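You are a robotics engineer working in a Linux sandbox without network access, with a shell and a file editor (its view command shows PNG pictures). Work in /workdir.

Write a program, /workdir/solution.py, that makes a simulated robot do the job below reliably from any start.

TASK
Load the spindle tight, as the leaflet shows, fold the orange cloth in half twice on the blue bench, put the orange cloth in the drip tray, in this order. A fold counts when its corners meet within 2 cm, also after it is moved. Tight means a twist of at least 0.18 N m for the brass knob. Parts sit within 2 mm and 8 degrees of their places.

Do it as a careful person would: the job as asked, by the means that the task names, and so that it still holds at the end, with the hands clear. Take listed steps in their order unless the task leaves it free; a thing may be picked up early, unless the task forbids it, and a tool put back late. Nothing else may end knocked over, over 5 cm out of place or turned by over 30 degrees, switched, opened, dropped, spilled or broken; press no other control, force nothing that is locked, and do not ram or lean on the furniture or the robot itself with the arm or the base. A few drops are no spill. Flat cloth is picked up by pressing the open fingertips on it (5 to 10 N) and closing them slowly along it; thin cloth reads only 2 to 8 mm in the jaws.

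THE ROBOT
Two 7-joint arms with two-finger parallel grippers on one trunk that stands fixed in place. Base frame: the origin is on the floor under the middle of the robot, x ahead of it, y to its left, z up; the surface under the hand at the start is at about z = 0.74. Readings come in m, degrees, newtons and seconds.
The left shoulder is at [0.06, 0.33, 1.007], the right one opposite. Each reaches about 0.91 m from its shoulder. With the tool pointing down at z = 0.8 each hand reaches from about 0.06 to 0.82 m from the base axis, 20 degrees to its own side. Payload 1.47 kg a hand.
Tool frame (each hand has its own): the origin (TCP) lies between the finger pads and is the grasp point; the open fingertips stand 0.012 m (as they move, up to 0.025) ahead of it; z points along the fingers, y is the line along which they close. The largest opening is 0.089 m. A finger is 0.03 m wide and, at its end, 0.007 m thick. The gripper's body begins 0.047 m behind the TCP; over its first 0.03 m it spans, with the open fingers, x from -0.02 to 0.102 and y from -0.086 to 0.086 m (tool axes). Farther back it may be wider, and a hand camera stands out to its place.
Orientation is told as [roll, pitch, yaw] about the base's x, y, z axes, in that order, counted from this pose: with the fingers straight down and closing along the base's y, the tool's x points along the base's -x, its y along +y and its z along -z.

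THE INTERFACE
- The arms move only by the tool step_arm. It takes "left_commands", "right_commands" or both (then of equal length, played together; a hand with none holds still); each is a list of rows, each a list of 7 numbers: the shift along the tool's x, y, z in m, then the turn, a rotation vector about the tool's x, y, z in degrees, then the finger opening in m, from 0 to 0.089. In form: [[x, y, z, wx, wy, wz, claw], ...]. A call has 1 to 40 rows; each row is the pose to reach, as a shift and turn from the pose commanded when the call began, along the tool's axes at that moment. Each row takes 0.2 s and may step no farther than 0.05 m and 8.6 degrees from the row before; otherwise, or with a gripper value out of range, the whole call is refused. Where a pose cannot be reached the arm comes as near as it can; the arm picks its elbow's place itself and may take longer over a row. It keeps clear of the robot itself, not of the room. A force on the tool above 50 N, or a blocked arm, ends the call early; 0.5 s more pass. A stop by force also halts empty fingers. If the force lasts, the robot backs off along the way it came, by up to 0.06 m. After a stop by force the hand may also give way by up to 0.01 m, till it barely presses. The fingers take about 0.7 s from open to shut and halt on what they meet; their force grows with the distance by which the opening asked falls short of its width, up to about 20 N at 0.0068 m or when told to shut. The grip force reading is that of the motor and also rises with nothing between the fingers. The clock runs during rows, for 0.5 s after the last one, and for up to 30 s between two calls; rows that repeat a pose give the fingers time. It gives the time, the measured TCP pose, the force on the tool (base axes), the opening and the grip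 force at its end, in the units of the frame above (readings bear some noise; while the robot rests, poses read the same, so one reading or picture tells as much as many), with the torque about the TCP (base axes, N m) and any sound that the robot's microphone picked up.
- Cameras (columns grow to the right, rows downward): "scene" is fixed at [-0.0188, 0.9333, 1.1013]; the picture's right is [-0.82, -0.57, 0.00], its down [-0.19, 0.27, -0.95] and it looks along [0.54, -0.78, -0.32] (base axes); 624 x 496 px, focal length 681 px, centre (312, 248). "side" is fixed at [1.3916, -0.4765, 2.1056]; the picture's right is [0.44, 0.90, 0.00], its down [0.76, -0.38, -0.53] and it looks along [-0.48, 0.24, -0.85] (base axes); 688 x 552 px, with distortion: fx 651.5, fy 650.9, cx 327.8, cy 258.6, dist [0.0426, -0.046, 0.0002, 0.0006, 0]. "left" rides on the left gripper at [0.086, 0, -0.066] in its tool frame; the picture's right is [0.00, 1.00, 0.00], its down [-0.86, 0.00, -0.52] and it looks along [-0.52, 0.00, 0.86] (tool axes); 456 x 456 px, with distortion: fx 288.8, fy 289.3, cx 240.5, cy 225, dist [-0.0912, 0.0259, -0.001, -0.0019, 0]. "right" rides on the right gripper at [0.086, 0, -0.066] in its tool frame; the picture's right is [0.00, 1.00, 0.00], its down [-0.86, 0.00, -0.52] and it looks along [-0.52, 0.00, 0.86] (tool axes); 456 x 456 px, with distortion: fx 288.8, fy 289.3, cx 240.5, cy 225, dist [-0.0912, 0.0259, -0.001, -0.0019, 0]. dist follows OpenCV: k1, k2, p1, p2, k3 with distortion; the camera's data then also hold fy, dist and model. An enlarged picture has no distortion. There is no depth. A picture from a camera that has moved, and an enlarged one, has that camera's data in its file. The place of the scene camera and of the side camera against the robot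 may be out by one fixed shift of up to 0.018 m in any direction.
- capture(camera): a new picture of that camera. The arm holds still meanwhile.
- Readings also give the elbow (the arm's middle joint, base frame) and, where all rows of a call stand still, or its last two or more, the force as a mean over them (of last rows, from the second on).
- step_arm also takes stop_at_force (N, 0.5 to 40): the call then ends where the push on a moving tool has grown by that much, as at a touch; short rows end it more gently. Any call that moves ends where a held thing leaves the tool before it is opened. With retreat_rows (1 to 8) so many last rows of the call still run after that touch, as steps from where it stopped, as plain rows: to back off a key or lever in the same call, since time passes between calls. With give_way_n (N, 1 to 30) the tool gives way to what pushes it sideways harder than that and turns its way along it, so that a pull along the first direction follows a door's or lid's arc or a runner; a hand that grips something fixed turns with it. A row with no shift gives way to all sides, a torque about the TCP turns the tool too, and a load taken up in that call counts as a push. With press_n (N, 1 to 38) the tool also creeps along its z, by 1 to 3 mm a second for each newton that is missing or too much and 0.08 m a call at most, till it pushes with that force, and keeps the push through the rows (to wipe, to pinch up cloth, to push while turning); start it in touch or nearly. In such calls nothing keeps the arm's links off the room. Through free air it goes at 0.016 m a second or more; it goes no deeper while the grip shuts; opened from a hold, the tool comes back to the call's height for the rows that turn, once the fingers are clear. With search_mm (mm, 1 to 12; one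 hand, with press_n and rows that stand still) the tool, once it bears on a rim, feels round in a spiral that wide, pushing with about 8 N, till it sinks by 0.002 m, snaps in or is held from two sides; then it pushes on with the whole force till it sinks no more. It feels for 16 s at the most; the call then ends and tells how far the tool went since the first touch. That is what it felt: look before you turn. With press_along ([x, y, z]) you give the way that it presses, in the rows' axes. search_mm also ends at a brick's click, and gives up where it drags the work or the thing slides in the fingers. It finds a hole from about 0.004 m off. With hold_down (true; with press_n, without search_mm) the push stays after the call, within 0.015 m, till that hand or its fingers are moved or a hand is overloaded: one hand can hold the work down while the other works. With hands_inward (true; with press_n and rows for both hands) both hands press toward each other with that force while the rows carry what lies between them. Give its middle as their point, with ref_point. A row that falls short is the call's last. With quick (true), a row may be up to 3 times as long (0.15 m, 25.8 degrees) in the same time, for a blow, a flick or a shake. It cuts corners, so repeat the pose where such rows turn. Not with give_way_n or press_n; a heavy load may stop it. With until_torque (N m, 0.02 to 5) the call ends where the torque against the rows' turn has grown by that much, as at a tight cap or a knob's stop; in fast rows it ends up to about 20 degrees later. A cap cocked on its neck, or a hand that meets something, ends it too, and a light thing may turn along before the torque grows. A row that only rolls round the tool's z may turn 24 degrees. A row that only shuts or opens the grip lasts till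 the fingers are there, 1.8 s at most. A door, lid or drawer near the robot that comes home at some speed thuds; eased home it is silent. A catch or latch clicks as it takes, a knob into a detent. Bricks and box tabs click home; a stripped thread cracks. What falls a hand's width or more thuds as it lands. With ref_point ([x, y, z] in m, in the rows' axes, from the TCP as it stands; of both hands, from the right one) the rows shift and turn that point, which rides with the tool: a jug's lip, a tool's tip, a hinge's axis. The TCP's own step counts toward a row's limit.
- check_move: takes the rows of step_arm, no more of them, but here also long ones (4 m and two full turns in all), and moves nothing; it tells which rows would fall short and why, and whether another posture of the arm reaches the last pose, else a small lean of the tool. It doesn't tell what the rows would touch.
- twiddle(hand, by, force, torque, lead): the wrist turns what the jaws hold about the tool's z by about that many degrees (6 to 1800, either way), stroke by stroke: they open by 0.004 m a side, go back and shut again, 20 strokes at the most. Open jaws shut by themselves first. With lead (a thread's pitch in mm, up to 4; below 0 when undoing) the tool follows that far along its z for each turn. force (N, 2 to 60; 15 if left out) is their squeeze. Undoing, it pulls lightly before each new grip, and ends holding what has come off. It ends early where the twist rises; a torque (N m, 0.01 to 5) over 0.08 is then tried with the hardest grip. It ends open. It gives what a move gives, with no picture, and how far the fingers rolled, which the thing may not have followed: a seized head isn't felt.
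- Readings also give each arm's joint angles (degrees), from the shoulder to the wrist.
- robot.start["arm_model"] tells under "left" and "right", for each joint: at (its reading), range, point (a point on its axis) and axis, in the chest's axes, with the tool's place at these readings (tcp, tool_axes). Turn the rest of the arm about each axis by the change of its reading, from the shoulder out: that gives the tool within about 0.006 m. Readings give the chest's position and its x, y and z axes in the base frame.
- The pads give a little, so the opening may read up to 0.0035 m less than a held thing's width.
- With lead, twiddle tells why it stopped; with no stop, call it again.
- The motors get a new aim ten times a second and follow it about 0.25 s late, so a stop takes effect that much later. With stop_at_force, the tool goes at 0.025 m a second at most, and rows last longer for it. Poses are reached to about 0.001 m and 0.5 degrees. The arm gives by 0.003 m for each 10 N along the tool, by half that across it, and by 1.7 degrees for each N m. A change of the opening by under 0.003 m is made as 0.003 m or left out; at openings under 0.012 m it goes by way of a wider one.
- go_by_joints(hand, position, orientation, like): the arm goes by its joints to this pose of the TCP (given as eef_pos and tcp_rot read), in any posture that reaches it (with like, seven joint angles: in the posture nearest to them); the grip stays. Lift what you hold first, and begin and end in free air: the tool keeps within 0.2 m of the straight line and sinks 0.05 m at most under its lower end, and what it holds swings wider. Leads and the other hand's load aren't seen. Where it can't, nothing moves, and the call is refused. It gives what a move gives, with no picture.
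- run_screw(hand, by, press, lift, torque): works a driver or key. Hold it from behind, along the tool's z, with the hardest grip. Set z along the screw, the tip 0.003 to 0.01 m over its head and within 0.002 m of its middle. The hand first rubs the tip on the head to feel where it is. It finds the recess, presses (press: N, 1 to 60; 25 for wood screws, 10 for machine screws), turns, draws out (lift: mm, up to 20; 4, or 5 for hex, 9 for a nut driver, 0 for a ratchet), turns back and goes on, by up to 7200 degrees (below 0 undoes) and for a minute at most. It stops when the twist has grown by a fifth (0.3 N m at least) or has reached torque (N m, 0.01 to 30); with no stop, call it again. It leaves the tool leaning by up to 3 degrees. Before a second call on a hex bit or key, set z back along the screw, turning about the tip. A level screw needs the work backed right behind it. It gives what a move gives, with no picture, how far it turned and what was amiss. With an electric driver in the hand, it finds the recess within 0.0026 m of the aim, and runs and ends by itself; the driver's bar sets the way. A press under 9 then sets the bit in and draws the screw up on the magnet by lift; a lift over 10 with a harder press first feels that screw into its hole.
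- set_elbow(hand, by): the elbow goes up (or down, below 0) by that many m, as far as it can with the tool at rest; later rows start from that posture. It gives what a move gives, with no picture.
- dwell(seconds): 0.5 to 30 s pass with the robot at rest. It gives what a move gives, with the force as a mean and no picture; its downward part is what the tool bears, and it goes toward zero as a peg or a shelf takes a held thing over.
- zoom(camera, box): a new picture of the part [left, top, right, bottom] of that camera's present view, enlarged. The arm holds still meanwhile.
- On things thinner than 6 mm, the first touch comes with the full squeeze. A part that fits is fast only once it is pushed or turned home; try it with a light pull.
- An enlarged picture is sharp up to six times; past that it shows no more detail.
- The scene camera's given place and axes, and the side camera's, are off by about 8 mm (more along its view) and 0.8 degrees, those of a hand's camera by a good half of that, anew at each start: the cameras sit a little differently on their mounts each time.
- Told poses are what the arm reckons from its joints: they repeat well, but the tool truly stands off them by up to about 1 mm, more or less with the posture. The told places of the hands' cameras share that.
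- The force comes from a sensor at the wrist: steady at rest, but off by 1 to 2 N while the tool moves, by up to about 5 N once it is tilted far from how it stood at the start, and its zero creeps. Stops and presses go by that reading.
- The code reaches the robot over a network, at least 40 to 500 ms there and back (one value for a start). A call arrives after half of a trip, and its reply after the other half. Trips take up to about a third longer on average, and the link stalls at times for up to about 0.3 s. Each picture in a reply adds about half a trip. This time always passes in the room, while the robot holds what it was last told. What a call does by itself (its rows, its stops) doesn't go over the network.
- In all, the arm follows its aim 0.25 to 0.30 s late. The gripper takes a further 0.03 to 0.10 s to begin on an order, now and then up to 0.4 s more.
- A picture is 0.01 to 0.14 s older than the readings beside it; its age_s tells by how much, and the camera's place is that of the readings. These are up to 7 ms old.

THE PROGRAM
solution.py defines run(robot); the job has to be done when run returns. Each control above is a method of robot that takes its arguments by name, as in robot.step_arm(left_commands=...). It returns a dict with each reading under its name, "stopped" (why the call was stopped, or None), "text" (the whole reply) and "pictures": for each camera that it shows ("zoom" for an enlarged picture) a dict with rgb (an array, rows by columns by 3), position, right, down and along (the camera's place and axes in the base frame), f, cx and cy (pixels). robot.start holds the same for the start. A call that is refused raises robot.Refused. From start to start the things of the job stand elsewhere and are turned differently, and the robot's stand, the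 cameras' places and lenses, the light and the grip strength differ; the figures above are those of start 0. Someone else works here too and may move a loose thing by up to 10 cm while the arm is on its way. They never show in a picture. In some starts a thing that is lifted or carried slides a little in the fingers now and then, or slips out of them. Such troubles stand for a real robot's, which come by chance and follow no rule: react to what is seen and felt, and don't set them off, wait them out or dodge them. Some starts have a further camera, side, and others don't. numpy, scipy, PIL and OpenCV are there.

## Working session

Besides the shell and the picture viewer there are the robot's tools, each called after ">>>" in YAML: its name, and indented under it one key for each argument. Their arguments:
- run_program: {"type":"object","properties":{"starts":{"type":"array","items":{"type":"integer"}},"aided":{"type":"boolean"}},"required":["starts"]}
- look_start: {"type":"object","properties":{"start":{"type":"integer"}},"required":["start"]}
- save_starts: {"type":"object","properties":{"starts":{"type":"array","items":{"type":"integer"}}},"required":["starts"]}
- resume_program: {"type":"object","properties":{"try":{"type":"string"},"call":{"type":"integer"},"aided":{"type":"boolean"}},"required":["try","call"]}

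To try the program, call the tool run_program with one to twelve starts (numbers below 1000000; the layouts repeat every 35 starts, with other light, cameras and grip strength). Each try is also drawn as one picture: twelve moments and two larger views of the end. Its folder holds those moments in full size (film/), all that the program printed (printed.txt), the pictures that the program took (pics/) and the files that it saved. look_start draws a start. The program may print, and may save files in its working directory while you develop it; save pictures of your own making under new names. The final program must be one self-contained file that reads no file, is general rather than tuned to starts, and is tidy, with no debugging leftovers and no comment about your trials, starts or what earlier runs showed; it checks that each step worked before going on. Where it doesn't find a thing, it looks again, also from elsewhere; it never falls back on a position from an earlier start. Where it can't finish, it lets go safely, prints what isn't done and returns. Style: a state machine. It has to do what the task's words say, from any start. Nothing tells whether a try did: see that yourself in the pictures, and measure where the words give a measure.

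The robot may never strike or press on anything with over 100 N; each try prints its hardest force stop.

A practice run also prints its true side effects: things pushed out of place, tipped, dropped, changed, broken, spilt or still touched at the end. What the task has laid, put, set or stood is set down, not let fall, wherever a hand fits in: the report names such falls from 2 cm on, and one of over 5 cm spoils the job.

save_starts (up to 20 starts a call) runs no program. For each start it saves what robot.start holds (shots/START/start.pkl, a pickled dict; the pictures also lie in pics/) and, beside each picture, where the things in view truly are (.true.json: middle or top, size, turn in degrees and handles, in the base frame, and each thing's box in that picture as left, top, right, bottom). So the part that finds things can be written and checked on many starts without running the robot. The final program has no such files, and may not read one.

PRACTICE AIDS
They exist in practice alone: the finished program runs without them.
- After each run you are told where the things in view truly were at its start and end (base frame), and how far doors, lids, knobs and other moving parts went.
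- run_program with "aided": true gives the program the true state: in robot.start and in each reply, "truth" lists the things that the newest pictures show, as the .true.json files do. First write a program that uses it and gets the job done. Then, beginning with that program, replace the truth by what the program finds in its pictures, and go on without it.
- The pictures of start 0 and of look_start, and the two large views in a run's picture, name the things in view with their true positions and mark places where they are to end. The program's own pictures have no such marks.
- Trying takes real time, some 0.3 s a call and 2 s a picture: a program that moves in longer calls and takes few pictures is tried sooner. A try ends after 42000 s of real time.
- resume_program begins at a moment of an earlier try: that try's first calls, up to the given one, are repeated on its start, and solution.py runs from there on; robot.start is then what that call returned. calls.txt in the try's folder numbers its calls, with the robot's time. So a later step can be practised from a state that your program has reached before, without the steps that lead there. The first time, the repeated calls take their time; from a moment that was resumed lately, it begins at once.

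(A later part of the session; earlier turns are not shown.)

>>> run_program:
  starts: [420,423,426,429,432,435,438,441,444,447,450,453]

```text
start 420: the program ran to its end; ended at 562 s after 281 calls; force stops 0; side effects: none; picture: runs/102_start420/film.png
truly, at the start (base frame, m): dipping spindle middle [0.558, 0.13, 0.795], turned -176.0 degrees; white spacer middle [0.641, 0.12, 0.747], turned -160.0 degrees; large stator middle [0.415, 0.253, 0.75], turned 59.0 degrees; white spacer middle [0.626, 0.206, 0.747], turned 55.0 degrees; medium stator middle [0.47, 0.134, 0.748], turned 82.0 degrees; white spacer middle [0.566, 0.404, 0.747], turned -103.0 degrees; small stator middle [0.426, 0.331, 0.747], turned -12.0 degrees; brass knob middle [0.355, 0.401, 0.751], turned -77.0 degrees; orange cloth middle [0.455, -0.135, 0.741], its own corners [[0.314, 0.017, 0.741], [0.299, -0.271, 0.741], [0.596, -0.287, 0.741], [0.608, -0.004, 0.741]], 100% lying open; blue bench top [0.6, -0.1, 0.74], turned -90.0 degrees; drip tray top [0.495, -0.453, 0.744], turned -82.0 degrees
truly, at the end (base frame, m): dipping spindle middle [0.562, 0.133, 0.795], turned -175.0 degrees; white spacer middle [0.562, 0.133, 0.755], turned -160.0 degrees; large stator middle [0.561, 0.134, 0.772], turned 59.0 degrees; white spacer middle [0.562, 0.133, 0.789], turned 56.0 degrees; medium stator middle [0.562, 0.134, 0.804], turned 82.0 degrees; white spacer middle [0.562, 0.133, 0.82], turned -101.0 degrees; small stator middle [0.562, 0.133, 0.834], turned -11.0 degrees; brass knob middle [0.562, 0.133, 0.853], turned -32.0 degrees; orange cloth middle [0.496, -0.458, 0.747], its own corners [[0.555, -0.378, 0.748], [0.554, -0.379, 0.747], [0.559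, -0.387, 0.745], [0.553, -0.382, 0.75]], 26% lying open; blue bench top [0.6, -0.1, 0.74], turned -90.0 degrees; drip tray top [0.495, -0.453, 0.744], turned -82.0 degrees; drip tray middle [0.495, -0.453, 0.75], turned -82.0 degrees
The spindle is loaded tight and the folded cloth lies in the drip tray.

start 423: the program ran to its end; ended at 665 s after 354 calls; force stops 0; side effects: none; picture: runs/102_start423/film.png
truly, at the start (base frame, m): dipping spindle middle [0.623, 0.326, 0.795], turned 17.0 degrees; white spacer middle [0.523, 0.258, 0.747], turned 48.0 degrees; large stator middle [0.515, 0.104, 0.75], turned -142.0 degrees; white spacer middle [0.349, 0.195, 0.747], turned 46.0 degrees; medium stator middle [0.409, 0.251, 0.748], turned 1.0 degrees; white spacer middle [0.414, 0.085, 0.747], turned 76.0 degrees; small stator middle [0.57, 0.214, 0.747], turned 6.0 degrees; brass knob middle [0.467, 0.398, 0.751], turned 154.0 degrees; orange cloth middle [0.488, -0.132, 0.741], its own corners [[0.328, 0.0, 0.741], [0.351, -0.288, 0.741], [0.648, -0.264, 0.741], [0.622, 0.018, 0.741]], 100% lying open; blue bench top [0.6, -0.1, 0.74], turned -90.0 degrees; drip tray top [0.525, -0.445, 0.744], turned -99.0 degrees
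truly, at the end (base frame, m): dipping spindle middle [0.626, 0.328, 0.795], turned 17.0 degrees; white spacer middle [0.626, 0.328, 0.755], turned 8.0 degrees; large stator middle [0.626, 0.328, 0.772], turned -35.0 degrees; white spacer middle [0.626, 0.328, 0.789], turned 42.0 degrees; medium stator middle [0.626, 0.327, 0.804], turned 179.0 degrees; white spacer middle [0.626, 0.327, 0.82], turned 74.0 degrees; small stator middle [0.626, 0.327, 0.834], turned -1.0 degrees; brass knob middle [0.626, 0.328, 0.853], turned 145.0 degrees; orange cloth middle [0.531, -0.445, 0.747], its own corners [[0.61, -0.384, 0.748], [0.608, -0.384, 0.747], [0.61, -0.393, 0.745], [0.606, -0.387, 0.75]], 26% lying open; blue bench top [0.6, -0.1, 0.74], turned -90.0 degrees; drip tray top [0.525, -0.445, 0.744], turned -99.0 degrees; drip tray middle [0.525, -0.445, 0.75], turned -99.0 degrees
lift_off: stopped in row 6 (left hand): the held thing left the tool; the commanded pose is now the measured one
lift_off: stopped in row 7 (left hand): the held thing left the tool; the commanded pose is now the measured one
fetch: the medium stator is not where it was
The spindle is loaded tight and the folded cloth lies in the drip tray.

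start 426: the program ran to its end; ended at 725 s after 292 calls; force stops 0; side effects: none; picture: runs/102_start426/film.png
truly, at the start (base frame, m): dipping spindle middle [0.567, 0.241, 0.795], turned -108.0 degrees; white spacer middle [0.503, 0.314, 0.747], turned -100.0 degrees; large stator middle [0.381, 0.224, 0.75], turned 113.0 degrees; white spacer middle [0.552, 0.125, 0.747], turned 135.0 degrees; medium stator middle [0.252, 0.237, 0.748], turned 24.0 degrees; white spacer middle [0.386, 0.381, 0.747], turned 119.0 degrees; small stator middle [0.315, 0.12, 0.747], turned -103.0 degrees; brass knob middle [0.238, 0.103, 0.751], turned -131.0 degrees; orange cloth middle [0.42, -0.07, 0.741], its own corners [[0.285, 0.088, 0.741], [0.259, -0.2, 0.741], [0.555, -0.227, 0.741], [0.578, 0.056, 0.741]], 100% lying open; blue bench top [0.55, -0.05, 0.74], turned -90.0 degrees; drip tray top [0.507, -0.365, 0.744], turned -86.0 degrees; leaflet middle [0.754, 0.255, 0.873], turned -97.0 degrees; drip tray middle [0.507, -0.365, 0.75], turned -86.0 degrees
truly, at the end (base frame, m): dipping spindle middle [0.572, 0.241, 0.795], turned -107.0 degrees; white spacer middle [0.572, 0.241, 0.755], turned -99.0 degrees; large stator middle [0.572, 0.241, 0.772], turned 114.0 degrees; white spacer middle [0.572, 0.241, 0.789], turned 134.0 degrees; medium stator middle [0.572, 0.241, 0.804], turned 19.0 degrees; white spacer middle [0.572, 0.241, 0.82], turned 116.0 degrees; small stator middle [0.572, 0.241, 0.834], turned -103.0 degrees; brass knob middle [0.572, 0.241, 0.853], turned -44.0 degrees; orange cloth middle [0.504, -0.362, 0.748], its own corners [[0.569, -0.286, 0.748], [0.566, -0.287, 0.747], [0.57, -0.294, 0.745], [0.566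, -0.289, 0.75]], 26% lying open; blue bench top [0.55, -0.05, 0.74], turned -90.0 degrees; drip tray top [0.507, -0.365, 0.744], turned -86.0 degrees; drip tray middle [0.507, -0.365, 0.75], turned -86.0 degrees
The spindle is loaded tight and the folded cloth lies in the drip tray.

start 429: the program ran to its end; ended at 749 s after 419 calls; force stops 0; side effects: none; picture: runs/102_start429/film.png
truly, at the start (base frame, m): dipping spindle middle [0.57, 0.218, 0.795], turned 51.0 degrees; white spacer middle [0.45, 0.308, 0.747], turned -107.0 degrees; large stator middle [0.606, 0.063, 0.75], turned 178.0 degrees; white spacer middle [0.272, 0.135, 0.747], turned 5.0 degrees; medium stator middle [0.525, 0.111, 0.748], turned -61.0 degrees; white spacer middle [0.394, 0.151, 0.747], turned -33.0 degrees; small stator middle [0.293, 0.409, 0.747], turned -172.0 degrees; brass knob middle [0.436, 0.223, 0.751], turned -91.0 degrees; orange cloth middle [0.445, -0.127, 0.741], its own corners [[0.322, 0.04, 0.741], [0.275, -0.245, 0.741], [0.568, -0.294, 0.741], [0.612, -0.014, 0.741]], 100% lying open; blue bench top [0.55, -0.1, 0.74], turned -90.0 degrees; drip tray top [0.415, -0.487, 0.744], turned -55.0 degrees; leaflet middle [0.756, 0.149, 0.873], turned -93.0 degrees
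truly, at the end (base frame, m): dipping spindle middle [0.572, 0.225, 0.795], turned 52.0 degrees; white spacer middle [0.572, 0.225, 0.755], turned -144.0 degrees; large stator middle [0.572, 0.226, 0.772], turned 178.0 degrees; white spacer middle [0.571, 0.225, 0.82], turned 21.0 degrees; medium stator middle [0.572, 0.226, 0.804], turned 42.0 degrees; white spacer middle [0.572, 0.226, 0.789], turned -107.0 degrees; small stator middle [0.572, 0.226, 0.834], turned 29.0 degrees; brass knob middle [0.572, 0.225, 0.853], turned 150.0 degrees; orange cloth middle [0.424, -0.494, 0.748], its own corners [[0.442, -0.396, 0.748], [0.44, -0.398, 0.746], [0.446, -0.402, 0.745], [0.441, -0.4, 0.75]], 27% lying open; blue bench top [0.55, -0.1, 0.74], turned -90.0 degrees; drip tray top [0.415, -0.487, 0.744], turned -55.0 degrees; drip tray middle [0.415, -0.487, 0.75], turned -55.0 degrees
thread: stopped in row 8 (left hand): the held thing left the tool; the commanded pose is now the measured one
lift_off: stopped in row 7 (left hand): the held thing left the tool; the commanded pose is now the measured one
fetch: an arm fell short
lift_off: stopped in row 6 (left hand): the held thing left the tool; the commanded pose is now the measured one
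The spindle is loaded tight and the folded cloth lies in the drip tray.

start 432: the program ran to its end; ended at 811 s after 462 calls; force stops 0; side effects: none; picture: runs/102_start432/film.png
truly, at the start (base frame, m): dipping spindle middle [0.573, 0.119, 0.795], turned -86.0 degrees; white spacer middle [0.47, 0.13, 0.747], turned 95.0 degrees; large stator middle [0.391, 0.093, 0.75], turned -129.0 degrees; white spacer middle [0.559, 0.226, 0.747], turned -155.0 degrees; medium stator middle [0.489, 0.324, 0.748], turned 53.0 degrees; white spacer middle [0.505, 0.167, 0.747], turned -25.0 degrees; small stator middle [0.449, 0.215, 0.747], turned 164.0 degrees; brass knob middle [0.337, 0.381, 0.751], turned 173.0 degrees; orange cloth middle [0.485, -0.119, 0.741], its own corners [[0.353, 0.041, 0.741], [0.321, -0.246, 0.741], [0.617, -0.279, 0.741], [0.646, 0.003, 0.741]], 100% lying open; blue bench top [0.6, -0.1, 0.74], turned -90.0 degrees; drip tray top [0.527, -0.395, 0.744], turned -89.0 degrees; drip tray middle [0.527, -0.395, 0.75], turned -89.0 degrees; leaflet middle [0.773, 0.238, 0.873], turned -98.0 degrees
truly, at the end (base frame, m): dipping spindle middle [0.575, 0.127, 0.795], turned -85.0 degrees; white spacer middle [0.576, 0.127, 0.789], turned 98.0 degrees; large stator middle [0.576, 0.127, 0.772], turned -128.0 degrees; white spacer middle [0.575, 0.127, 0.82], turned -152.0 degrees; medium stator middle [0.575, 0.127, 0.804], turned 54.0 degrees; white spacer middle [0.576, 0.127, 0.755], turned -25.0 degrees; small stator middle [0.576, 0.127, 0.834], turned 62.0 degrees; brass knob middle [0.575, 0.127, 0.853], turned 137.0 degrees; orange cloth middle [0.521, -0.395, 0.748], its own corners [[0.59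, -0.322, 0.748], [0.586, -0.322, 0.747], [0.59, -0.33, 0.745], [0.588, -0.326, 0.75]], 26% lying open; blue bench top [0.6, -0.1, 0.74], turned -90.0 degrees; drip tray top [0.527, -0.395, 0.744], turned -89.0 degrees; drip tray middle [0.527, -0.395, 0.75], turned -89.0 degrees
thread: stopped in row 6 (left hand): the held thing left the tool; the commanded pose is now the measured one
lift_off: stopped in row 4 (left hand): the held thing left the tool; the commanded pose is now the measured one
lift_off: stopped in row 4 (left hand): the held thing left the tool; the commanded pose is now the measured one
put_down: stopped in row 12 (left hand): the held thing left the tool; the commanded pose is now the measured one
The spindle is loaded tight and the folded cloth lies in the drip tray.

start 435: the program ran to its end; ended at 598 s after 300 calls; force stops 0; side effects: none; picture: runs/102_start435/film.png
truly, at the start (base frame, m): dipping spindle middle [0.559, 0.096, 0.795], turned 179.0 degrees; white spacer middle [0.393, 0.26, 0.747], turned 70.0 degrees; large stator middle [0.366, 0.156, 0.75], turned 93.0 degrees; white spacer middle [0.462, 0.141, 0.747], turned 101.0 degrees; medium stator middle [0.538, 0.182, 0.748], turned -24.0 degrees; white spacer middle [0.331, 0.084, 0.747], turned 163.0 degrees; small stator middle [0.365, 0.435, 0.747], turned 136.0 degrees; brass knob middle [0.626, 0.305, 0.751], turned -167.0 degrees; orange cloth middle [0.518, -0.112, 0.741], its own corners [[0.349, 0.008, 0.741], [0.394, -0.278, 0.741], [0.688, -0.231, 0.741], [0.641, 0.048, 0.741]], 100% lying open; blue bench top [0.6, -0.1, 0.74], turned -90.0 degrees; drip tray top [0.561, -0.468, 0.744], turned -122.0 degrees; leaflet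 middle [0.796, 0.205, 0.873], turned -90.0 degrees
truly, at the end (base frame, m): dipping spindle middle [0.562, 0.098, 0.795], turned -180.0 degrees; white spacer middle [0.562, 0.098, 0.82], turned 67.0 degrees; large stator middle [0.562, 0.098, 0.772], turned 91.0 degrees; white spacer middle [0.562, 0.098, 0.755], turned 102.0 degrees; medium stator middle [0.562, 0.098, 0.804], turned 71.0 degrees; white spacer middle [0.562, 0.098, 0.789], turned 160.0 degrees; small stator middle [0.562, 0.098, 0.834], turned 133.0 degrees; brass knob middle [0.562, 0.098, 0.853], turned -27.0 degrees; orange cloth middle [0.561, -0.475, 0.747], its own corners [[0.657, -0.445, 0.748], [0.654, -0.444, 0.746], [0.653, -0.456, 0.745], [0.653, -0.45, 0.75]], 27% lying open; blue bench top [0.6, -0.1, 0.74], turned -90.0 degrees; drip tray top [0.561, -0.468, 0.744], turned -122.0 degrees; drip tray middle [0.561, -0.468, 0.75], turned -122.0 degrees
lift_off: stopped in row 5 (left hand): the held thing left the tool; the commanded pose is now the measured one
The spindle is loaded tight and the folded cloth lies in the drip tray.

start 438: the program ran to its end; ended at 619 s after 285 calls; force stops 0; side effects: none; picture: runs/102_start438/film.png
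truly, at the start (base frame, m): dipping spindle middle [0.496, 0.229, 0.795], turned 59.0 degrees; white spacer middle [0.349, 0.231, 0.747], turned -87.0 degrees; large stator middle [0.433, 0.122, 0.75], turned -112.0 degrees; white spacer middle [0.351, 0.068, 0.747], turned 97.0 degrees; medium stator middle [0.545, 0.413, 0.748], turned -78.0 degrees; white spacer middle [0.648, 0.271, 0.747], turned -43.0 degrees; small stator middle [0.544, 0.072, 0.747], turned -79.0 degrees; brass knob middle [0.365, 0.289, 0.751], turned -142.0 degrees; orange cloth middle [0.481, -0.127, 0.741], its own corners [[0.371, 0.049, 0.741], [0.302, -0.232, 0.741], [0.591, -0.303, 0.741], [0.656, -0.026, 0.741]], 100% lying open; blue bench top [0.6, -0.1, 0.74], turned -90.0 degrees; drip tray top [0.492, -0.442, 0.744], turned -74.0 degrees; drip tray middle [0.492, -0.442, 0.75], turned -74.0 degrees; leaflet middle [0.81, 0.126, 0.873], turned -91.0 degrees
truly, at the end (base frame, m): dipping spindle middle [0.501, 0.232, 0.795], turned 61.0 degrees; white spacer middle [0.501, 0.232, 0.755], turned -86.0 degrees; large stator middle [0.501, 0.232, 0.772], turned -110.0 degrees; white spacer middle [0.501, 0.232, 0.82], turned 98.0 degrees; medium stator middle [0.501, 0.232, 0.804], turned -77.0 degrees; white spacer middle [0.501, 0.232, 0.789], turned -41.0 degrees; small stator middle [0.501, 0.232, 0.834], turned -82.0 degrees; brass knob middle [0.501, 0.232, 0.853], turned -73.0 degrees; orange cloth middle [0.492, -0.44, 0.747], its own corners [[0.54, -0.352, 0.748], [0.538, -0.353, 0.747], [0.543, -0.36, 0.745], [0.537, -0.356, 0.75]], 26% lying open; blue bench top [0.6, -0.1, 0.74], turned -90.0 degrees; drip tray top [0.492, -0.442, 0.744], turned -74.0 degrees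; drip tray middle [0.492, -0.442, 0.75], turned -74.0 degrees
The spindle is loaded tight and the folded cloth lies in the drip tray.

start 441: the program ran to its end; ended at 594 s after 279 calls; force stops 0; side effects: none; picture: runs/102_start441/film.png
truly, at the start (base frame, m): dipping spindle middle [0.578, 0.078, 0.795], turned -85.0 degrees; white spacer middle [0.424, 0.077, 0.747], turned -66.0 degrees; large stator middle [0.587, 0.183, 0.75], turned -30.0 degrees; white spacer middle [0.549, 0.334, 0.747], turned 18.0 degrees; medium stator middle [0.496, 0.217, 0.748], turned -167.0 degrees; white spacer middle [0.561, 0.242, 0.747], turned 39.0 degrees; small stator middle [0.384, 0.285, 0.747], turned -23.0 degrees; brass knob middle [0.391, 0.225, 0.751], turned -39.0 degrees; orange cloth middle [0.48, -0.182, 0.741], its own corners [[0.338, -0.031, 0.741], [0.325, -0.319, 0.741], [0.623, -0.333, 0.741], [0.632, -0.049, 0.741]], 100% lying open; blue bench top [0.65, -0.15, 0.74], turned -90.0 degrees; drip tray top [0.6, -0.472, 0.744], turned -106.0 degrees; leaflet middle [0.809, 0.112, 0.873], turned -97.0 degrees
truly, at the end (base frame, m): dipping spindle middle [0.584, 0.08, 0.795], turned -85.0 degrees; white spacer middle [0.585, 0.079, 0.755], turned -66.0 degrees; large stator middle [0.585, 0.079, 0.772], turned -30.0 degrees; white spacer middle [0.584, 0.08, 0.82], turned 20.0 degrees; medium stator middle [0.584, 0.08, 0.804], turned -164.0 degrees; white spacer middle [0.584, 0.08, 0.789], turned 40.0 degrees; small stator middle [0.584, 0.08, 0.834], turned -21.0 degrees; brass knob middle [0.584, 0.08, 0.853], turned 13.0 degrees; orange cloth middle [0.595, -0.48, 0.748], its own corners [[0.68, -0.427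, 0.748], [0.676, -0.425, 0.747], [0.678, -0.435, 0.745], [0.679, -0.431, 0.75]], 27% lying open; blue bench top [0.65, -0.15, 0.74], turned -90.0 degrees; drip tray top [0.6, -0.472, 0.744], turned -106.0 degrees; drip tray middle [0.6, -0.472, 0.75], turned -106.0 degrees
The spindle is loaded tight and the folded cloth lies in the drip tray.

start 444: the program ran to its end; ended at 592 s after 275 calls; force stops 0; side effects: none; picture: runs/102_start444/film.png
truly, at the start (base frame, m): dipping spindle middle [0.473, 0.109, 0.795], turned -118.0 degrees; white spacer middle [0.291, 0.091, 0.747], turned -8.0 degrees; large stator middle [0.664, 0.128, 0.75], turned -68.0 degrees; white spacer middle [0.317, 0.217, 0.747], turned -147.0 degrees; medium stator middle [0.448, 0.332, 0.748], turned -47.0 degrees; white spacer middle [0.345, 0.254, 0.747], turned -73.0 degrees; small stator middle [0.379, 0.08, 0.747], turned 151.0 degrees; brass knob middle [0.514, 0.189, 0.751], turned -75.0 degrees; orange cloth middle [0.464, -0.135, 0.741], its own corners [[0.326, 0.02, 0.741], [0.306, -0.268, 0.741], [0.603, -0.29, 0.741], [0.619, -0.006, 0.741]], 100% lying open; blue bench top [0.6, -0.1, 0.74], turned -90.0 degrees; drip tray top [0.523, -0.498, 0.744], turned -100.0 degrees; leaflet middle [0.828, 0.178, 0.873], turned -90.0 degrees
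truly, at the end (base frame, m): dipping spindle middle [0.478, 0.113, 0.795], turned -111.0 degrees; white spacer middle [0.477, 0.114, 0.755], turned -3.0 degrees; large stator middle [0.477, 0.114, 0.772], turned -62.0 degrees; white spacer middle [0.477, 0.113, 0.789], turned -141.0 degrees; medium stator middle [0.477, 0.114, 0.804], turned -44.0 degrees; white spacer middle [0.478, 0.114, 0.82], turned -71.0 degrees; small stator middle [0.478, 0.114, 0.834], turned 150.0 degrees; brass knob middle [0.478, 0.113, 0.853], turned -118.0 degrees; orange cloth middle [0.52, -0.508, 0.748], its own corners [[0.601, -0.448, 0.747], [0.597, -0.448, 0.746], [0.6, -0.457, 0.745], [0.599, -0.452, 0.75]], 26% lying open; blue bench top [0.6, -0.1, 0.74], turned -90.0 degrees; drip tray top [0.523, -0.498, 0.744], turned -100.0 degrees; drip tray middle [0.523, -0.498, 0.75], turned -100.0 degrees
The spindle is loaded tight and the folded cloth lies in the drip tray.

start 447: the program ran to its end; ended at 614 s after 290 calls; force stops 0; side effects: none; picture: runs/102_start447/film.png
truly, at the start (base frame, m): dipping spindle middle [0.676, 0.164, 0.795], turned 7.0 degrees; white spacer middle [0.591, 0.143, 0.747], turned -60.0 degrees; large stator middle [0.394, 0.397, 0.75], turned 116.0 degrees; white spacer middle [0.487, 0.371, 0.747], turned 74.0 degrees; medium stator middle [0.407, 0.284, 0.748], turned -122.0 degrees; white spacer middle [0.391, 0.164, 0.747], turned -64.0 degrees; small stator middle [0.727, 0.354, 0.747], turned -7.0 degrees; brass knob middle [0.552, 0.256, 0.751], turned -96.0 degrees; orange cloth middle [0.469, -0.026, 0.741], its own corners [[0.315, 0.114, 0.741], [0.325, -0.175, 0.741], [0.623, -0.165,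 0.741], [0.61, 0.118, 0.741]], 100% lying open; blue bench top [0.65, -0.05, 0.74], turned -90.0 degrees; drip tray top [0.472, -0.414, 0.744], turned -72.0 degrees
truly, at the end (base frame, m): dipping spindle middle [0.681, 0.161, 0.795], turned 6.0 degrees; white spacer middle [0.681, 0.161, 0.755], turned -55.0 degrees; large stator middle [0.681, 0.161, 0.772], turned 116.0 degrees; white spacer middle [0.681, 0.161, 0.789], turned 77.0 degrees; medium stator middle [0.681, 0.162, 0.804], turned -124.0 degrees; white spacer middle [0.681, 0.161, 0.82], turned -63.0 degrees; small stator middle [0.681, 0.162, 0.834], turned -3.0 degrees; brass knob middle [0.681, 0.161, 0.853], turned 77.0 degrees; orange cloth middle [0.472, -0.417, 0.748], its own corners [[0.516, -0.326, 0.748], [0.513, -0.327, 0.746], [0.52, -0.335, 0.745], [0.516, -0.332, 0.75]], 26% lying open; blue bench top [0.65, -0.05, 0.74], turned -90.0 degrees; drip tray top [0.472, -0.414, 0.744], turned -72.0 degrees; drip tray middle [0.472, -0.414, 0.75], turned -72.0 degrees
The spindle is loaded tight and the folded cloth lies in the drip tray.

start 450: the program ran to its end; ended at 637 s after 284 calls; force stops 0; side effects: none; picture: runs/102_start450/film.png
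truly, at the start (base frame, m): dipping spindle middle [0.314, 0.337, 0.795], turned 168.0 degrees; white spacer middle [0.383, 0.067, 0.747], turned -154.0 degrees; large stator middle [0.59, 0.311, 0.75], turned -145.0 degrees; white spacer middle [0.381, 0.149, 0.747], turned 8.0 degrees; medium stator middle [0.499, 0.256, 0.748], turned -129.0 degrees; white spacer middle [0.483, 0.133, 0.747], turned 180.0 degrees; small stator middle [0.432, 0.197, 0.747], turned -20.0 degrees; brass knob middle [0.559, 0.132, 0.751], turned 100.0 degrees; orange cloth middle [0.419, -0.096, 0.741], its own corners [[0.265, 0.043, 0.741], [0.276, -0.246, 0.741], [0.573, -0.235, 0.741], [0.56, 0.049, 0.741]], 100% lying open; blue bench top [0.6, -0.1, 0.74], turned -90.0 degrees; drip tray top [0.495, -0.416, 0.744], turned -62.0 degrees; leaflet middle [0.767, 0.119, 0.873], turned -92.0 degrees; drip tray middle [0.495, -0.416, 0.75], turned -62.0 degrees
truly, at the end (base frame, m): dipping spindle middle [0.319, 0.339, 0.795], turned 167.0 degrees; white spacer middle [0.319, 0.34, 0.82], turned -153.0 degrees; large stator middle [0.319, 0.34, 0.772], turned -150.0 degrees; white spacer middle [0.32, 0.339, 0.755], turned -10.0 degrees; medium stator middle [0.319, 0.34, 0.804], turned -128.0 degrees; white spacer middle [0.319, 0.34, 0.789], turned -179.0 degrees; small stator middle [0.319, 0.34, 0.834], turned -21.0 degrees; brass knob middle [0.319, 0.339, 0.853], turned -142.0 degrees; orange cloth middle [0.499, -0.422, 0.747], its own corners [[0.53, -0.326, 0.748], [0.529, -0.328, 0.746], [0.536, -0.333, 0.745], [0.529, -0.332, 0.75]], 26% lying open; blue bench top [0.6, -0.1, 0.74], turned -90.0 degrees; drip tray top [0.495, -0.416, 0.744], turned -62.0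 degrees; drip tray middle [0.495, -0.416, 0.75], turned -62.0 degrees
The spindle is loaded tight and the folded cloth lies in the drip tray.

start 453: the program ran to its end; ended at 606 s after 280 calls; force stops 0; side effects: none; picture: runs/102_start453/film.png
truly, at the start (base frame, m): dipping spindle middle [0.535, 0.353, 0.795], turned 107.0 degrees; white spacer middle [0.4, 0.38, 0.747], turned 149.0 degrees; large stator middle [0.541, 0.251, 0.75], turned 124.0 degrees; white spacer middle [0.259, 0.32, 0.747], turned -22.0 degrees; medium stator middle [0.312, 0.308, 0.748], turned -92.0 degrees; white spacer middle [0.563, 0.179, 0.747], turned -107.0 degrees; small stator middle [0.31, 0.148, 0.747], turned 67.0 degrees; brass knob middle [0.372, 0.29, 0.751], turned 34.0 degrees; orange cloth middle [0.443, -0.077, 0.741], its own corners [[0.295, 0.068, 0.741], [0.293, -0.22, 0.741], [0.591, -0.222, 0.741], [0.59, 0.061, 0.741]], 98% lying open; blue bench top [0.55, -0.05, 0.74], turned -90.0 degrees; drip tray top [0.387, -0.427, 0.744], turned -94.0 degrees; drip tray middle [0.387, -0.427, 0.75], turned -94.0 degrees; leaflet middle [0.731, 0.254, 0.873], turned -93.0 degrees
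truly, at the end (base frame, m): dipping spindle middle [0.54, 0.358, 0.795], turned 113.0 degrees; white spacer middle [0.541, 0.358, 0.755], turned 143.0 degrees; large stator middle [0.54, 0.358, 0.772], turned 122.0 degrees; white spacer middle [0.541, 0.358, 0.82], turned -25.0 degrees; medium stator middle [0.541, 0.358, 0.804], turned -94.0 degrees; white spacer middle [0.541, 0.358, 0.789], turned -109.0 degrees; small stator middle [0.54, 0.358, 0.834], turned 64.0 degrees; brass knob middle [0.54, 0.358, 0.853], turned 104.0 degrees; orange cloth middle [0.387, -0.428, 0.748], its own corners [[0.466, -0.366, 0.748], [0.462, -0.366, 0.746], [0.465, -0.374, 0.745], [0.462, -0.368, 0.75]], 26% lying open; blue bench top [0.55, -0.05, 0.74], turned -90.0 degrees; drip tray top [0.387, -0.427, 0.744], turned -94.0 degrees; drip tray middle [0.387, -0.427, 0.75], turned -94.0 degrees
The spindle is loaded tight and the folded cloth lies in the drip tray.
```

View /workdir/runs/102_start432/film.png

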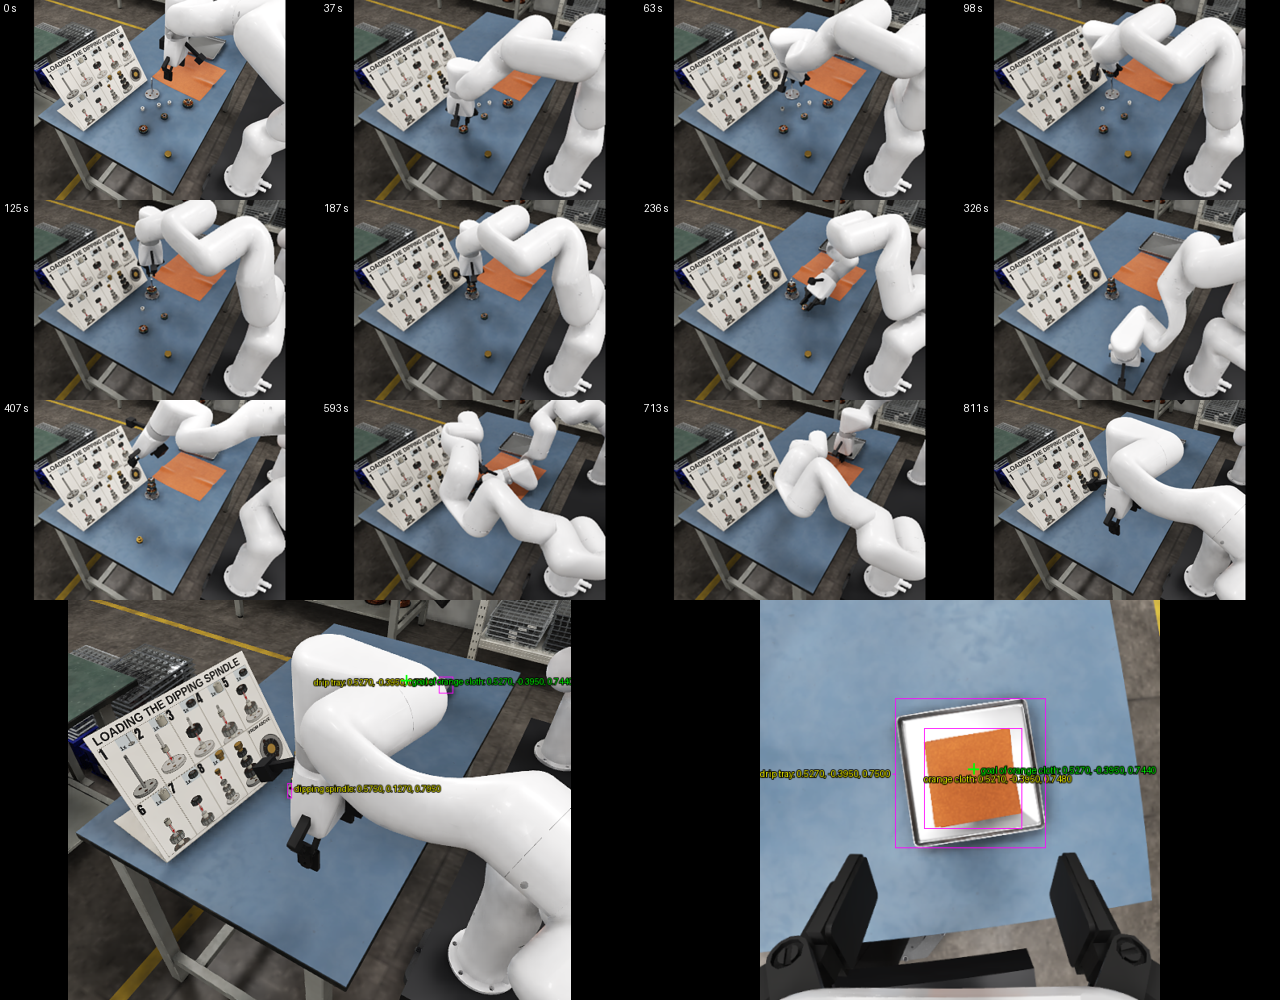

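```bash
cd /workdir; head -5 runs/102_start429/calls.txt | cut -c1-250; grep -n -i 'short\|block\|cannot' runs/102_start429/calls.txt | cut -c1-250 | head; sed -n 150,420p src/d_job.py
```

```text
1 3.1 s go_by_joints
2 6.3 s go_by_joints
3 9.2 s step_arm
4 9.3 s capture
5 10.5 s zoom

        ways = [(self.above(self.arms.aim[LEFT], height), self.above(goal, height))
                for height in np.linspace(BENCH + 0.05, TRAVEL + 0.012, 9)]
        self.arms.go(LEFT, *max(ways, key=room), step=CARRYING_STEP)

    def park(self, hand):
        return Pose(self.arms.shoulder[hand] + [0.26, 0.12 * SIDE[hand], 0.05], 180.0, 0.0,
                    self.arms.aim[hand].width)

    def come_in_low(self, pose):
        """Swings the right hand into the posture that holds it nearly level, above and short of a pose."""
        room = np.linalg.norm((pose.point - self.arms.shoulder[RIGHT])[:2]) - LOW_REACH
        self.arms.swing(RIGHT, pose.moved(UP * 0.2 + direction(pose.yaw) * np.clip(room, 0.0, 0.15)), wrist=-55)

    def leave_low(self):
        """Takes the load off the nearly level right hand, draws it back and swings it upright."""
        arms = self.arms
        for _ in range(6):
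            arms.move(RIGHT, arms.aim[RIGHT].moved(UP * 0.007), step=0.004, hold=2)
            if arms.lift_force(RIGHT) < 2.5:
                break
        arms.take_reading(RIGHT)
        pose, back = arms.aim[RIGHT], direction(arms.aim[RIGHT].yaw)
        arms.go(RIGHT, pose.moved(UP * 0.008), pose.moved(UP * 0.015 + back * 0.05), step=0.012)
        room = np.linalg.norm((pose.point - arms.shoulder[RIGHT])[:2]) - LOW_REACH
        arms.go(RIGHT, pose.moved(UP * 0.2 + back * np.clip(room, 0.0, 0.08)))
        arms.swing(RIGHT, self.park(RIGHT))

    def free_hands(self):
        """Lifts both hands into free air. A part stays in the fingers, anything else is let go."""
        arms = self.arms
        if self.held and not self.grips(self.held.width):
            self.held = None
        for hand in (LEFT, RIGHT):
            arms.take_reading(hand)
            if not (hand == LEFT and self.held):
                arms.grip(hand, min(arms.width(hand) + 0.016, 0.089))
            if hand == RIGHT and arms.aim[hand].lean < -45:
                self.leave_low()
            else:
                arms.move(hand, self.above(arms.aim[hand], TRAVEL + 0.012), step=0.02)
        arms.call('set_elbow', hand=LEFT, by=0.3)
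        self.travel(RIGHT, self.park(RIGHT))

    # ----- finding things -----

    def wake(self):
        for hand in (RIGHT, LEFT):
            self.arms.swing(hand, self.park(hand))
        return self.survey

    def overlook(self, hand, point, lean=-CAMERA_TILT, turn=180):
        """A picture of the surroundings of a point, from high above it."""
        yaw = self.arms.azimuth(hand, point) + turn
        sight = np.array([-np.sin(np.radians(CAMERA_TILT)), 0.0, np.cos(np.radians(CAMERA_TILT))])
        pose = Pose.placing(CAMERA_PLACE + 0.43 * sight, at(point, BENCH), yaw, lean,
                            self.arms.aim[hand].width if self.held else 0.089)
        for back in sorted(np.arange(-0.1, 0.3, 0.02), key=abs):
            if self.arms.reaches(hand, pose.moved(direction(yaw) * back)):
                self.travel(hand, pose.moved(direction(yaw) * back))
                return self.eyes.look(hand)
        raise Trouble('that place is out of sight')

    def missing(self):
        """The kinds of the parts that should lie loose on the bench and have not been seen."""
        kinds = list(STACK[self.loaded + bool(self.held):])
        for thing in self.loose:
            if thing.kind in kinds:
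                kinds.remove(thing.kind)
        return kinds

    def is_new(self, view, spot, spindle_seen):
        """Whether a spot is open to the eye and not taken by a known thing."""
        sight = view.sight_line(spot + UP * 0.01)
        return not (cdist(sight[:85], self.arms.aim[LEFT].outline()).min() < 0.009
                    or self.leaflet and self.leaflet.distance(sight) < 0.002
                    or spindle_seen and self.stack_distance(sight) < 0.002
                    or any(np.linalg.norm(thing.place - spot) < thing.kind.radius + 0.008
                           for thing in self.loose))

    def survey(self):
        """Looks the bench over, from further places for as long as something is missing."""
        self.views, self.loose, spindle_seen = [], [], False
        for point, lean, turn in OUTLOOKS:
            view = self.overlook(LEFT, point, lean, turn)
            self.views.append(view)
            if len(self.views) == 1 or not self.leaflet:
                self.leaflet = find_leaflet(view, np.array([0.68, 0.23, BENCH])) or self.leaflet
            spots = find_spots(view, at(point, BENCH), 0.36)
            if self.spindle and not spindle_seen:
                spots.insert(0, self.spindle.place)
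            for spot in spots:
                if self.is_new(view, spot, spindle_seen) and (self.missing() or not spindle_seen):
                    close_up = self.eyes.close_up(LEFT, spot + UP * 0.01, 0.055)
                    thing = identify(close_up, spot)
                    if thing and thing.kind is DISC:
                        self.spindle, spindle_seen = thing, True
                        self.loose = [part for part in self.loose if self.stack_distance(
                            view.sight_line(part.centre)) > 0]
                    elif thing and thing.kind in self.missing():
                        thing.way_from_cloth = way_from_cloth(close_up, thing)
                        self.loose.append(thing)
            if spindle_seen and self.leaflet and not self.missing():
                return self.next_step()
        if not (spindle_seen and self.leaflet):
            raise Trouble('the spindle or its leaflet is nowhere to be seen')
        return self.next_step()

    def spot(self, thing, reach=0.012):
        """Looks closely at a thing and brings its place up to date."""
        view = self.eyes.close_up(LEFT, thing.centre, thing.kind.radius + reach + 0.015)
        found = (find_lying(view, [thing.kind], thing.place, reach, thing.axis) if thing.lies
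                 else find_standing(view, thing.kind, thing.place, reach))
        if not found or found.stands != thing.stands:
            self.views = []
            raise Trouble(f'the {thing.kind.name} is not where it was')
        thing.place, thing.axis = found.place, found.axis
        return view

    def calibrate(self):
        """Finds how the left camera sits by taking it round a stator, high up and low down."""
        def poses(thing, height, stations):
            azimuth = self.arms.azimuth(LEFT, thing.place)
            round_it = [Pose.tips(at(thing.place, height) + direction(azimuth + 90) * aside,
                                  azimuth + turn, 0.0, 0.03) for turn, aside in stations]
            return [pose for pose in round_it if self.within_reach(LEFT, pose)
                    and min(self.clearance(pose), self.clearance(self.above(pose))) > 0.02]

        def rounds(thing):
            return (poses(thing, TRAVEL, ((70, 0.0), (180, -0.06), (180, 0.06), (290, 0.0))),
                    poses(thing, BENCH + 0.055, ((290, 0.0), (180, 0.0), (70, 0.0))))

        stators = [thing for thing in self.loose if thing.kind in STATORS and thing.stands]
        stator = max(stators, default=None, key=lambda thing: sum(map(len, rounds(thing))) - abs(
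            np.linalg.norm(thing.place - self.arms.shoulder[LEFT]) - 0.52))
        if not stator or len(rounds(stator)[0]) < 3:
            raise Trouble('no stator stands free enough to set the camera by')
        sightings = []
        for which in (0, 1):
            for pose in rounds(stator)[which]:
                self.travel(LEFT, pose)
                self.arms.go(LEFT, self.arms.wound(LEFT, pose), hold=2)
                sightings.append((self.spot(stator, 0.025), stator.place + UP * stator.height))
            stator.place = self.eyes.calibrate(LEFT, sightings)
        self.calibrated = True
        return self.survey

    # ----- loading the spindle -----

    def grips(self, width):
        return abs(self.arms.width(LEFT) - width) < 0.004

    def check_hold(self):
        if not self.grips(self.held.width):
            raise Trouble(f'the {self.held.kind.name} has left the fingers')

    def foot(self):
        return self.arms.point(LEFT) + self.arms.axes(LEFT) @ self.held.foot

    def leans(self, part):
        """The leans at which to take a standing part. Leaning lets the shaft pass beside the palm."""
        def can_plumb(point, but):
            width = 2 * part.kind.radius
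            return any(self.has_room(Pose.tips(point, yaw, 0.0, width), but) for yaw in YAWS)

        if part.kind is KNOB:
            return [0.0] if can_plumb(part.centre, part) or part.place[2] > BENCH else [22.0]
        seat = at(self.spindle.place, self.stack_top)
        return [0.0, 22.0] if seat[2] > SHAFT_TIP - 0.07 and can_plumb(seat, self.spindle) else [22.0]

    def grasps(self, part):
        """The poses that take a part to load it or, if it has fallen over, to stand it up."""
        kind, width = part.kind, 2 * part.kind.radius
        reach = finger_reach(width)
        if part.stands:
            return [Pose.placing([0.0, 0.0, reach],
                                 part.place + UP * (0.011 if kind is KNOB else 0.0068 if lean else 0.003),
                                 yaw, lean, width + GAP) for yaw, lean in product(YAWS, self.leans(part))]
        if kind is KNOB:
            head = at(part.place + part.axis * KNOB_NECK_HEIGHT / 2, BENCH + kind.radius)
            return [Pose.placing([-0.003, 0.0, reach - 0.005], head, yaw, 18.0, width + GAP)
                    for yaw in ([heading(part.axis) + 180] if part.lies else YAWS)]
        return [Pose.placing([-0.007, 0.0, reach - 0.005], part.centre, heading(part.axis) + turn, 0.0,
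                             width + GAP) for turn in (0, 180)]

    @staticmethod
    def makeshift_grasps(part, skews):
        """Other poses that grip a lying part, good only for carrying it to a freer place."""
        kind, width = part.kind, 2 * part.kind.radius
        yaws = [heading(part.axis) + turn + skew for turn, skew in product((0, 180), skews)]
        middle = at(part.place + part.axis * KNOB_NECK_HEIGHT / 2 * (kind is KNOB), BENCH + 0.003)
        across = [Pose.tips(middle, yaw, lean, width).opened(width + GAP)
                  for yaw, lean in product(yaws, (0.0, 22.0, -22.0, -40.0))]
        by_ends = [Pose.placing([offset, 0.0, finger_reach(kind.height) - depth], part.centre, yaw + 90,
                                lean, kind.height + GAP) for yaw in yaws
                   for offset, depth, lean in ((-0.013, 0.005, 0.0), (0.013, 0.005, 0.0), (0.0, 0.001, 22.0))]
        return across if part.axis[2] else across + by_ends

    def way_to_take(self, part):
        """The best way of grasping that there is room for, as a function that gives a part's poses."""
        way = self.grasps
        for skews in ((0,), (0, -15, 15)):
            if part.lies and not any(self.has_room(pose, part) for pose in way(part)):
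                way = partial(self.makeshift_grasps, skews=skews)
        return way

    def fetch(self):
        """Picks up the next part. One that has fallen over is to be stood up, or first moved clear."""
        arms, kind = self.arms, STACK[self.loaded]
        options = [thing for thing in self.loose if thing.kind is kind]
        if not options:
            raise Trouble(f'the {kind.name} is nowhere to be seen')
        part = min(options, key=lambda thing: (thing.stands, np.linalg.norm(thing.place - self.spindle.place)))
        grasps, out = self.way_to_take(part), part.way_from_cloth
        sidelong = [pose for pose in grasps(part) if out is not None and abs(direction(pose.yaw) @ out) > 0.97
                    and self.has_room(pose.moved(out * 0.03), part) and self.within_reach(LEFT, pose)]
        grasp = self.choose(sidelong or grasps(part), but=part)
        self.travel(LEFT, grasp)
        for height in (0.025, 0.01):
            self.spot(part)
            grasp = min((arms.wound(LEFT, pose) for pose in grasps(part)),
                        key=lambda pose: abs(pose.yaw - grasp.yaw) + abs(pose.lean - grasp.lean)
                        + np.linalg.norm(pose.point - grasp.point))
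            arms.settle(LEFT, self.above(grasp, BENCH + part.height + height))
        if sidelong:
            # Coming in from the side, the fingers push the cloth's edge away and do not clamp it.
            beside = grasp.moved(out * 0.03 - UP * 0.001)
            arms.go(LEFT, self.above(beside, BENCH + part.height + 0.01), beside,
                    beside.moved(-out * 0.04), step=0.008)
        if not self.seize(part, grasp, makeshift=grasps != self.grasps):
            raise Trouble(f'the fingers missed the {kind.name}')
        self.loose.remove(part)
        return self.lift_off if self.held.fit_to_load else self.put_down

    def seize(self, part, grasp, makeshift=False):
        """Goes down round a part and shuts the fingers; tells whether they hold it."""
        arms, kind, width = self.arms, part.kind, grasp.width - GAP
        if arms.move(LEFT, grasp, stop_at_force=6):
            raise Trouble('the fingers met something')
        arms.grip(LEFT, width - 0.008 if kind is not KNOB else width - 0.012)
        if self.grips(width):
            foot, lean = part.place, grasp.lean
            if not (part.stands or makeshift):
                foot, lean = part.centre + direction(grasp.yaw) * kind.height / 2, RAISING_LEAN
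            self.held = Hold(kind, width, arms.axes(LEFT).T @ (foot - arms.point(LEFT)) * [1, 0, 1],
                             lean, part.stands and not (kind is KNOB and lean))
        return bool(self.held)

    def lift_off(self):
        self.arms.go(LEFT, self.above(self.arms.aim[LEFT], self.headroom), step=CARRYING_STEP)
        self.check_hold()
        return self.hold_base if self.held.kind is KNOB else self.thread

    def carrying(self, place, height, yaw=None):
        """The pose that has the held part's foot at this height over a place."""
        aim = self.arms.aim[LEFT]
        return Pose.placing(self.held.foot, at(place, height), aim.yaw if yaw is None else yaw,
                            self.held.lean, aim.width)

    def resting_pose(self, views):
        """Where to put the held part down: on a free patch, side-on to the arm, with room to take it again."""
        def is_free(place):
            patch = grid(place, 0.045, 0.005)
            vacated = np.linalg.norm(patch - self.foot(), axis=2) < 0.04
            return any(np.maximum(view.sample(view.bench, patch), vacated).mean() > 0.97 for view in views)

        arms, across, poses, roomy = self.arms, 2 * self.held.kind.radius, [], []
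        by_ends = self.held.width < across - 0.001
        turn = 180 if by_ends else 90 if arms.turn(LEFT, arms.aim[LEFT]) < 180 else 270
        for place in grid(np.array([0.56, 0.18, BENCH]), 0.24, 0.02).reshape(-1, 3):
            azimuth = arms.azimuth(LEFT, place)
```

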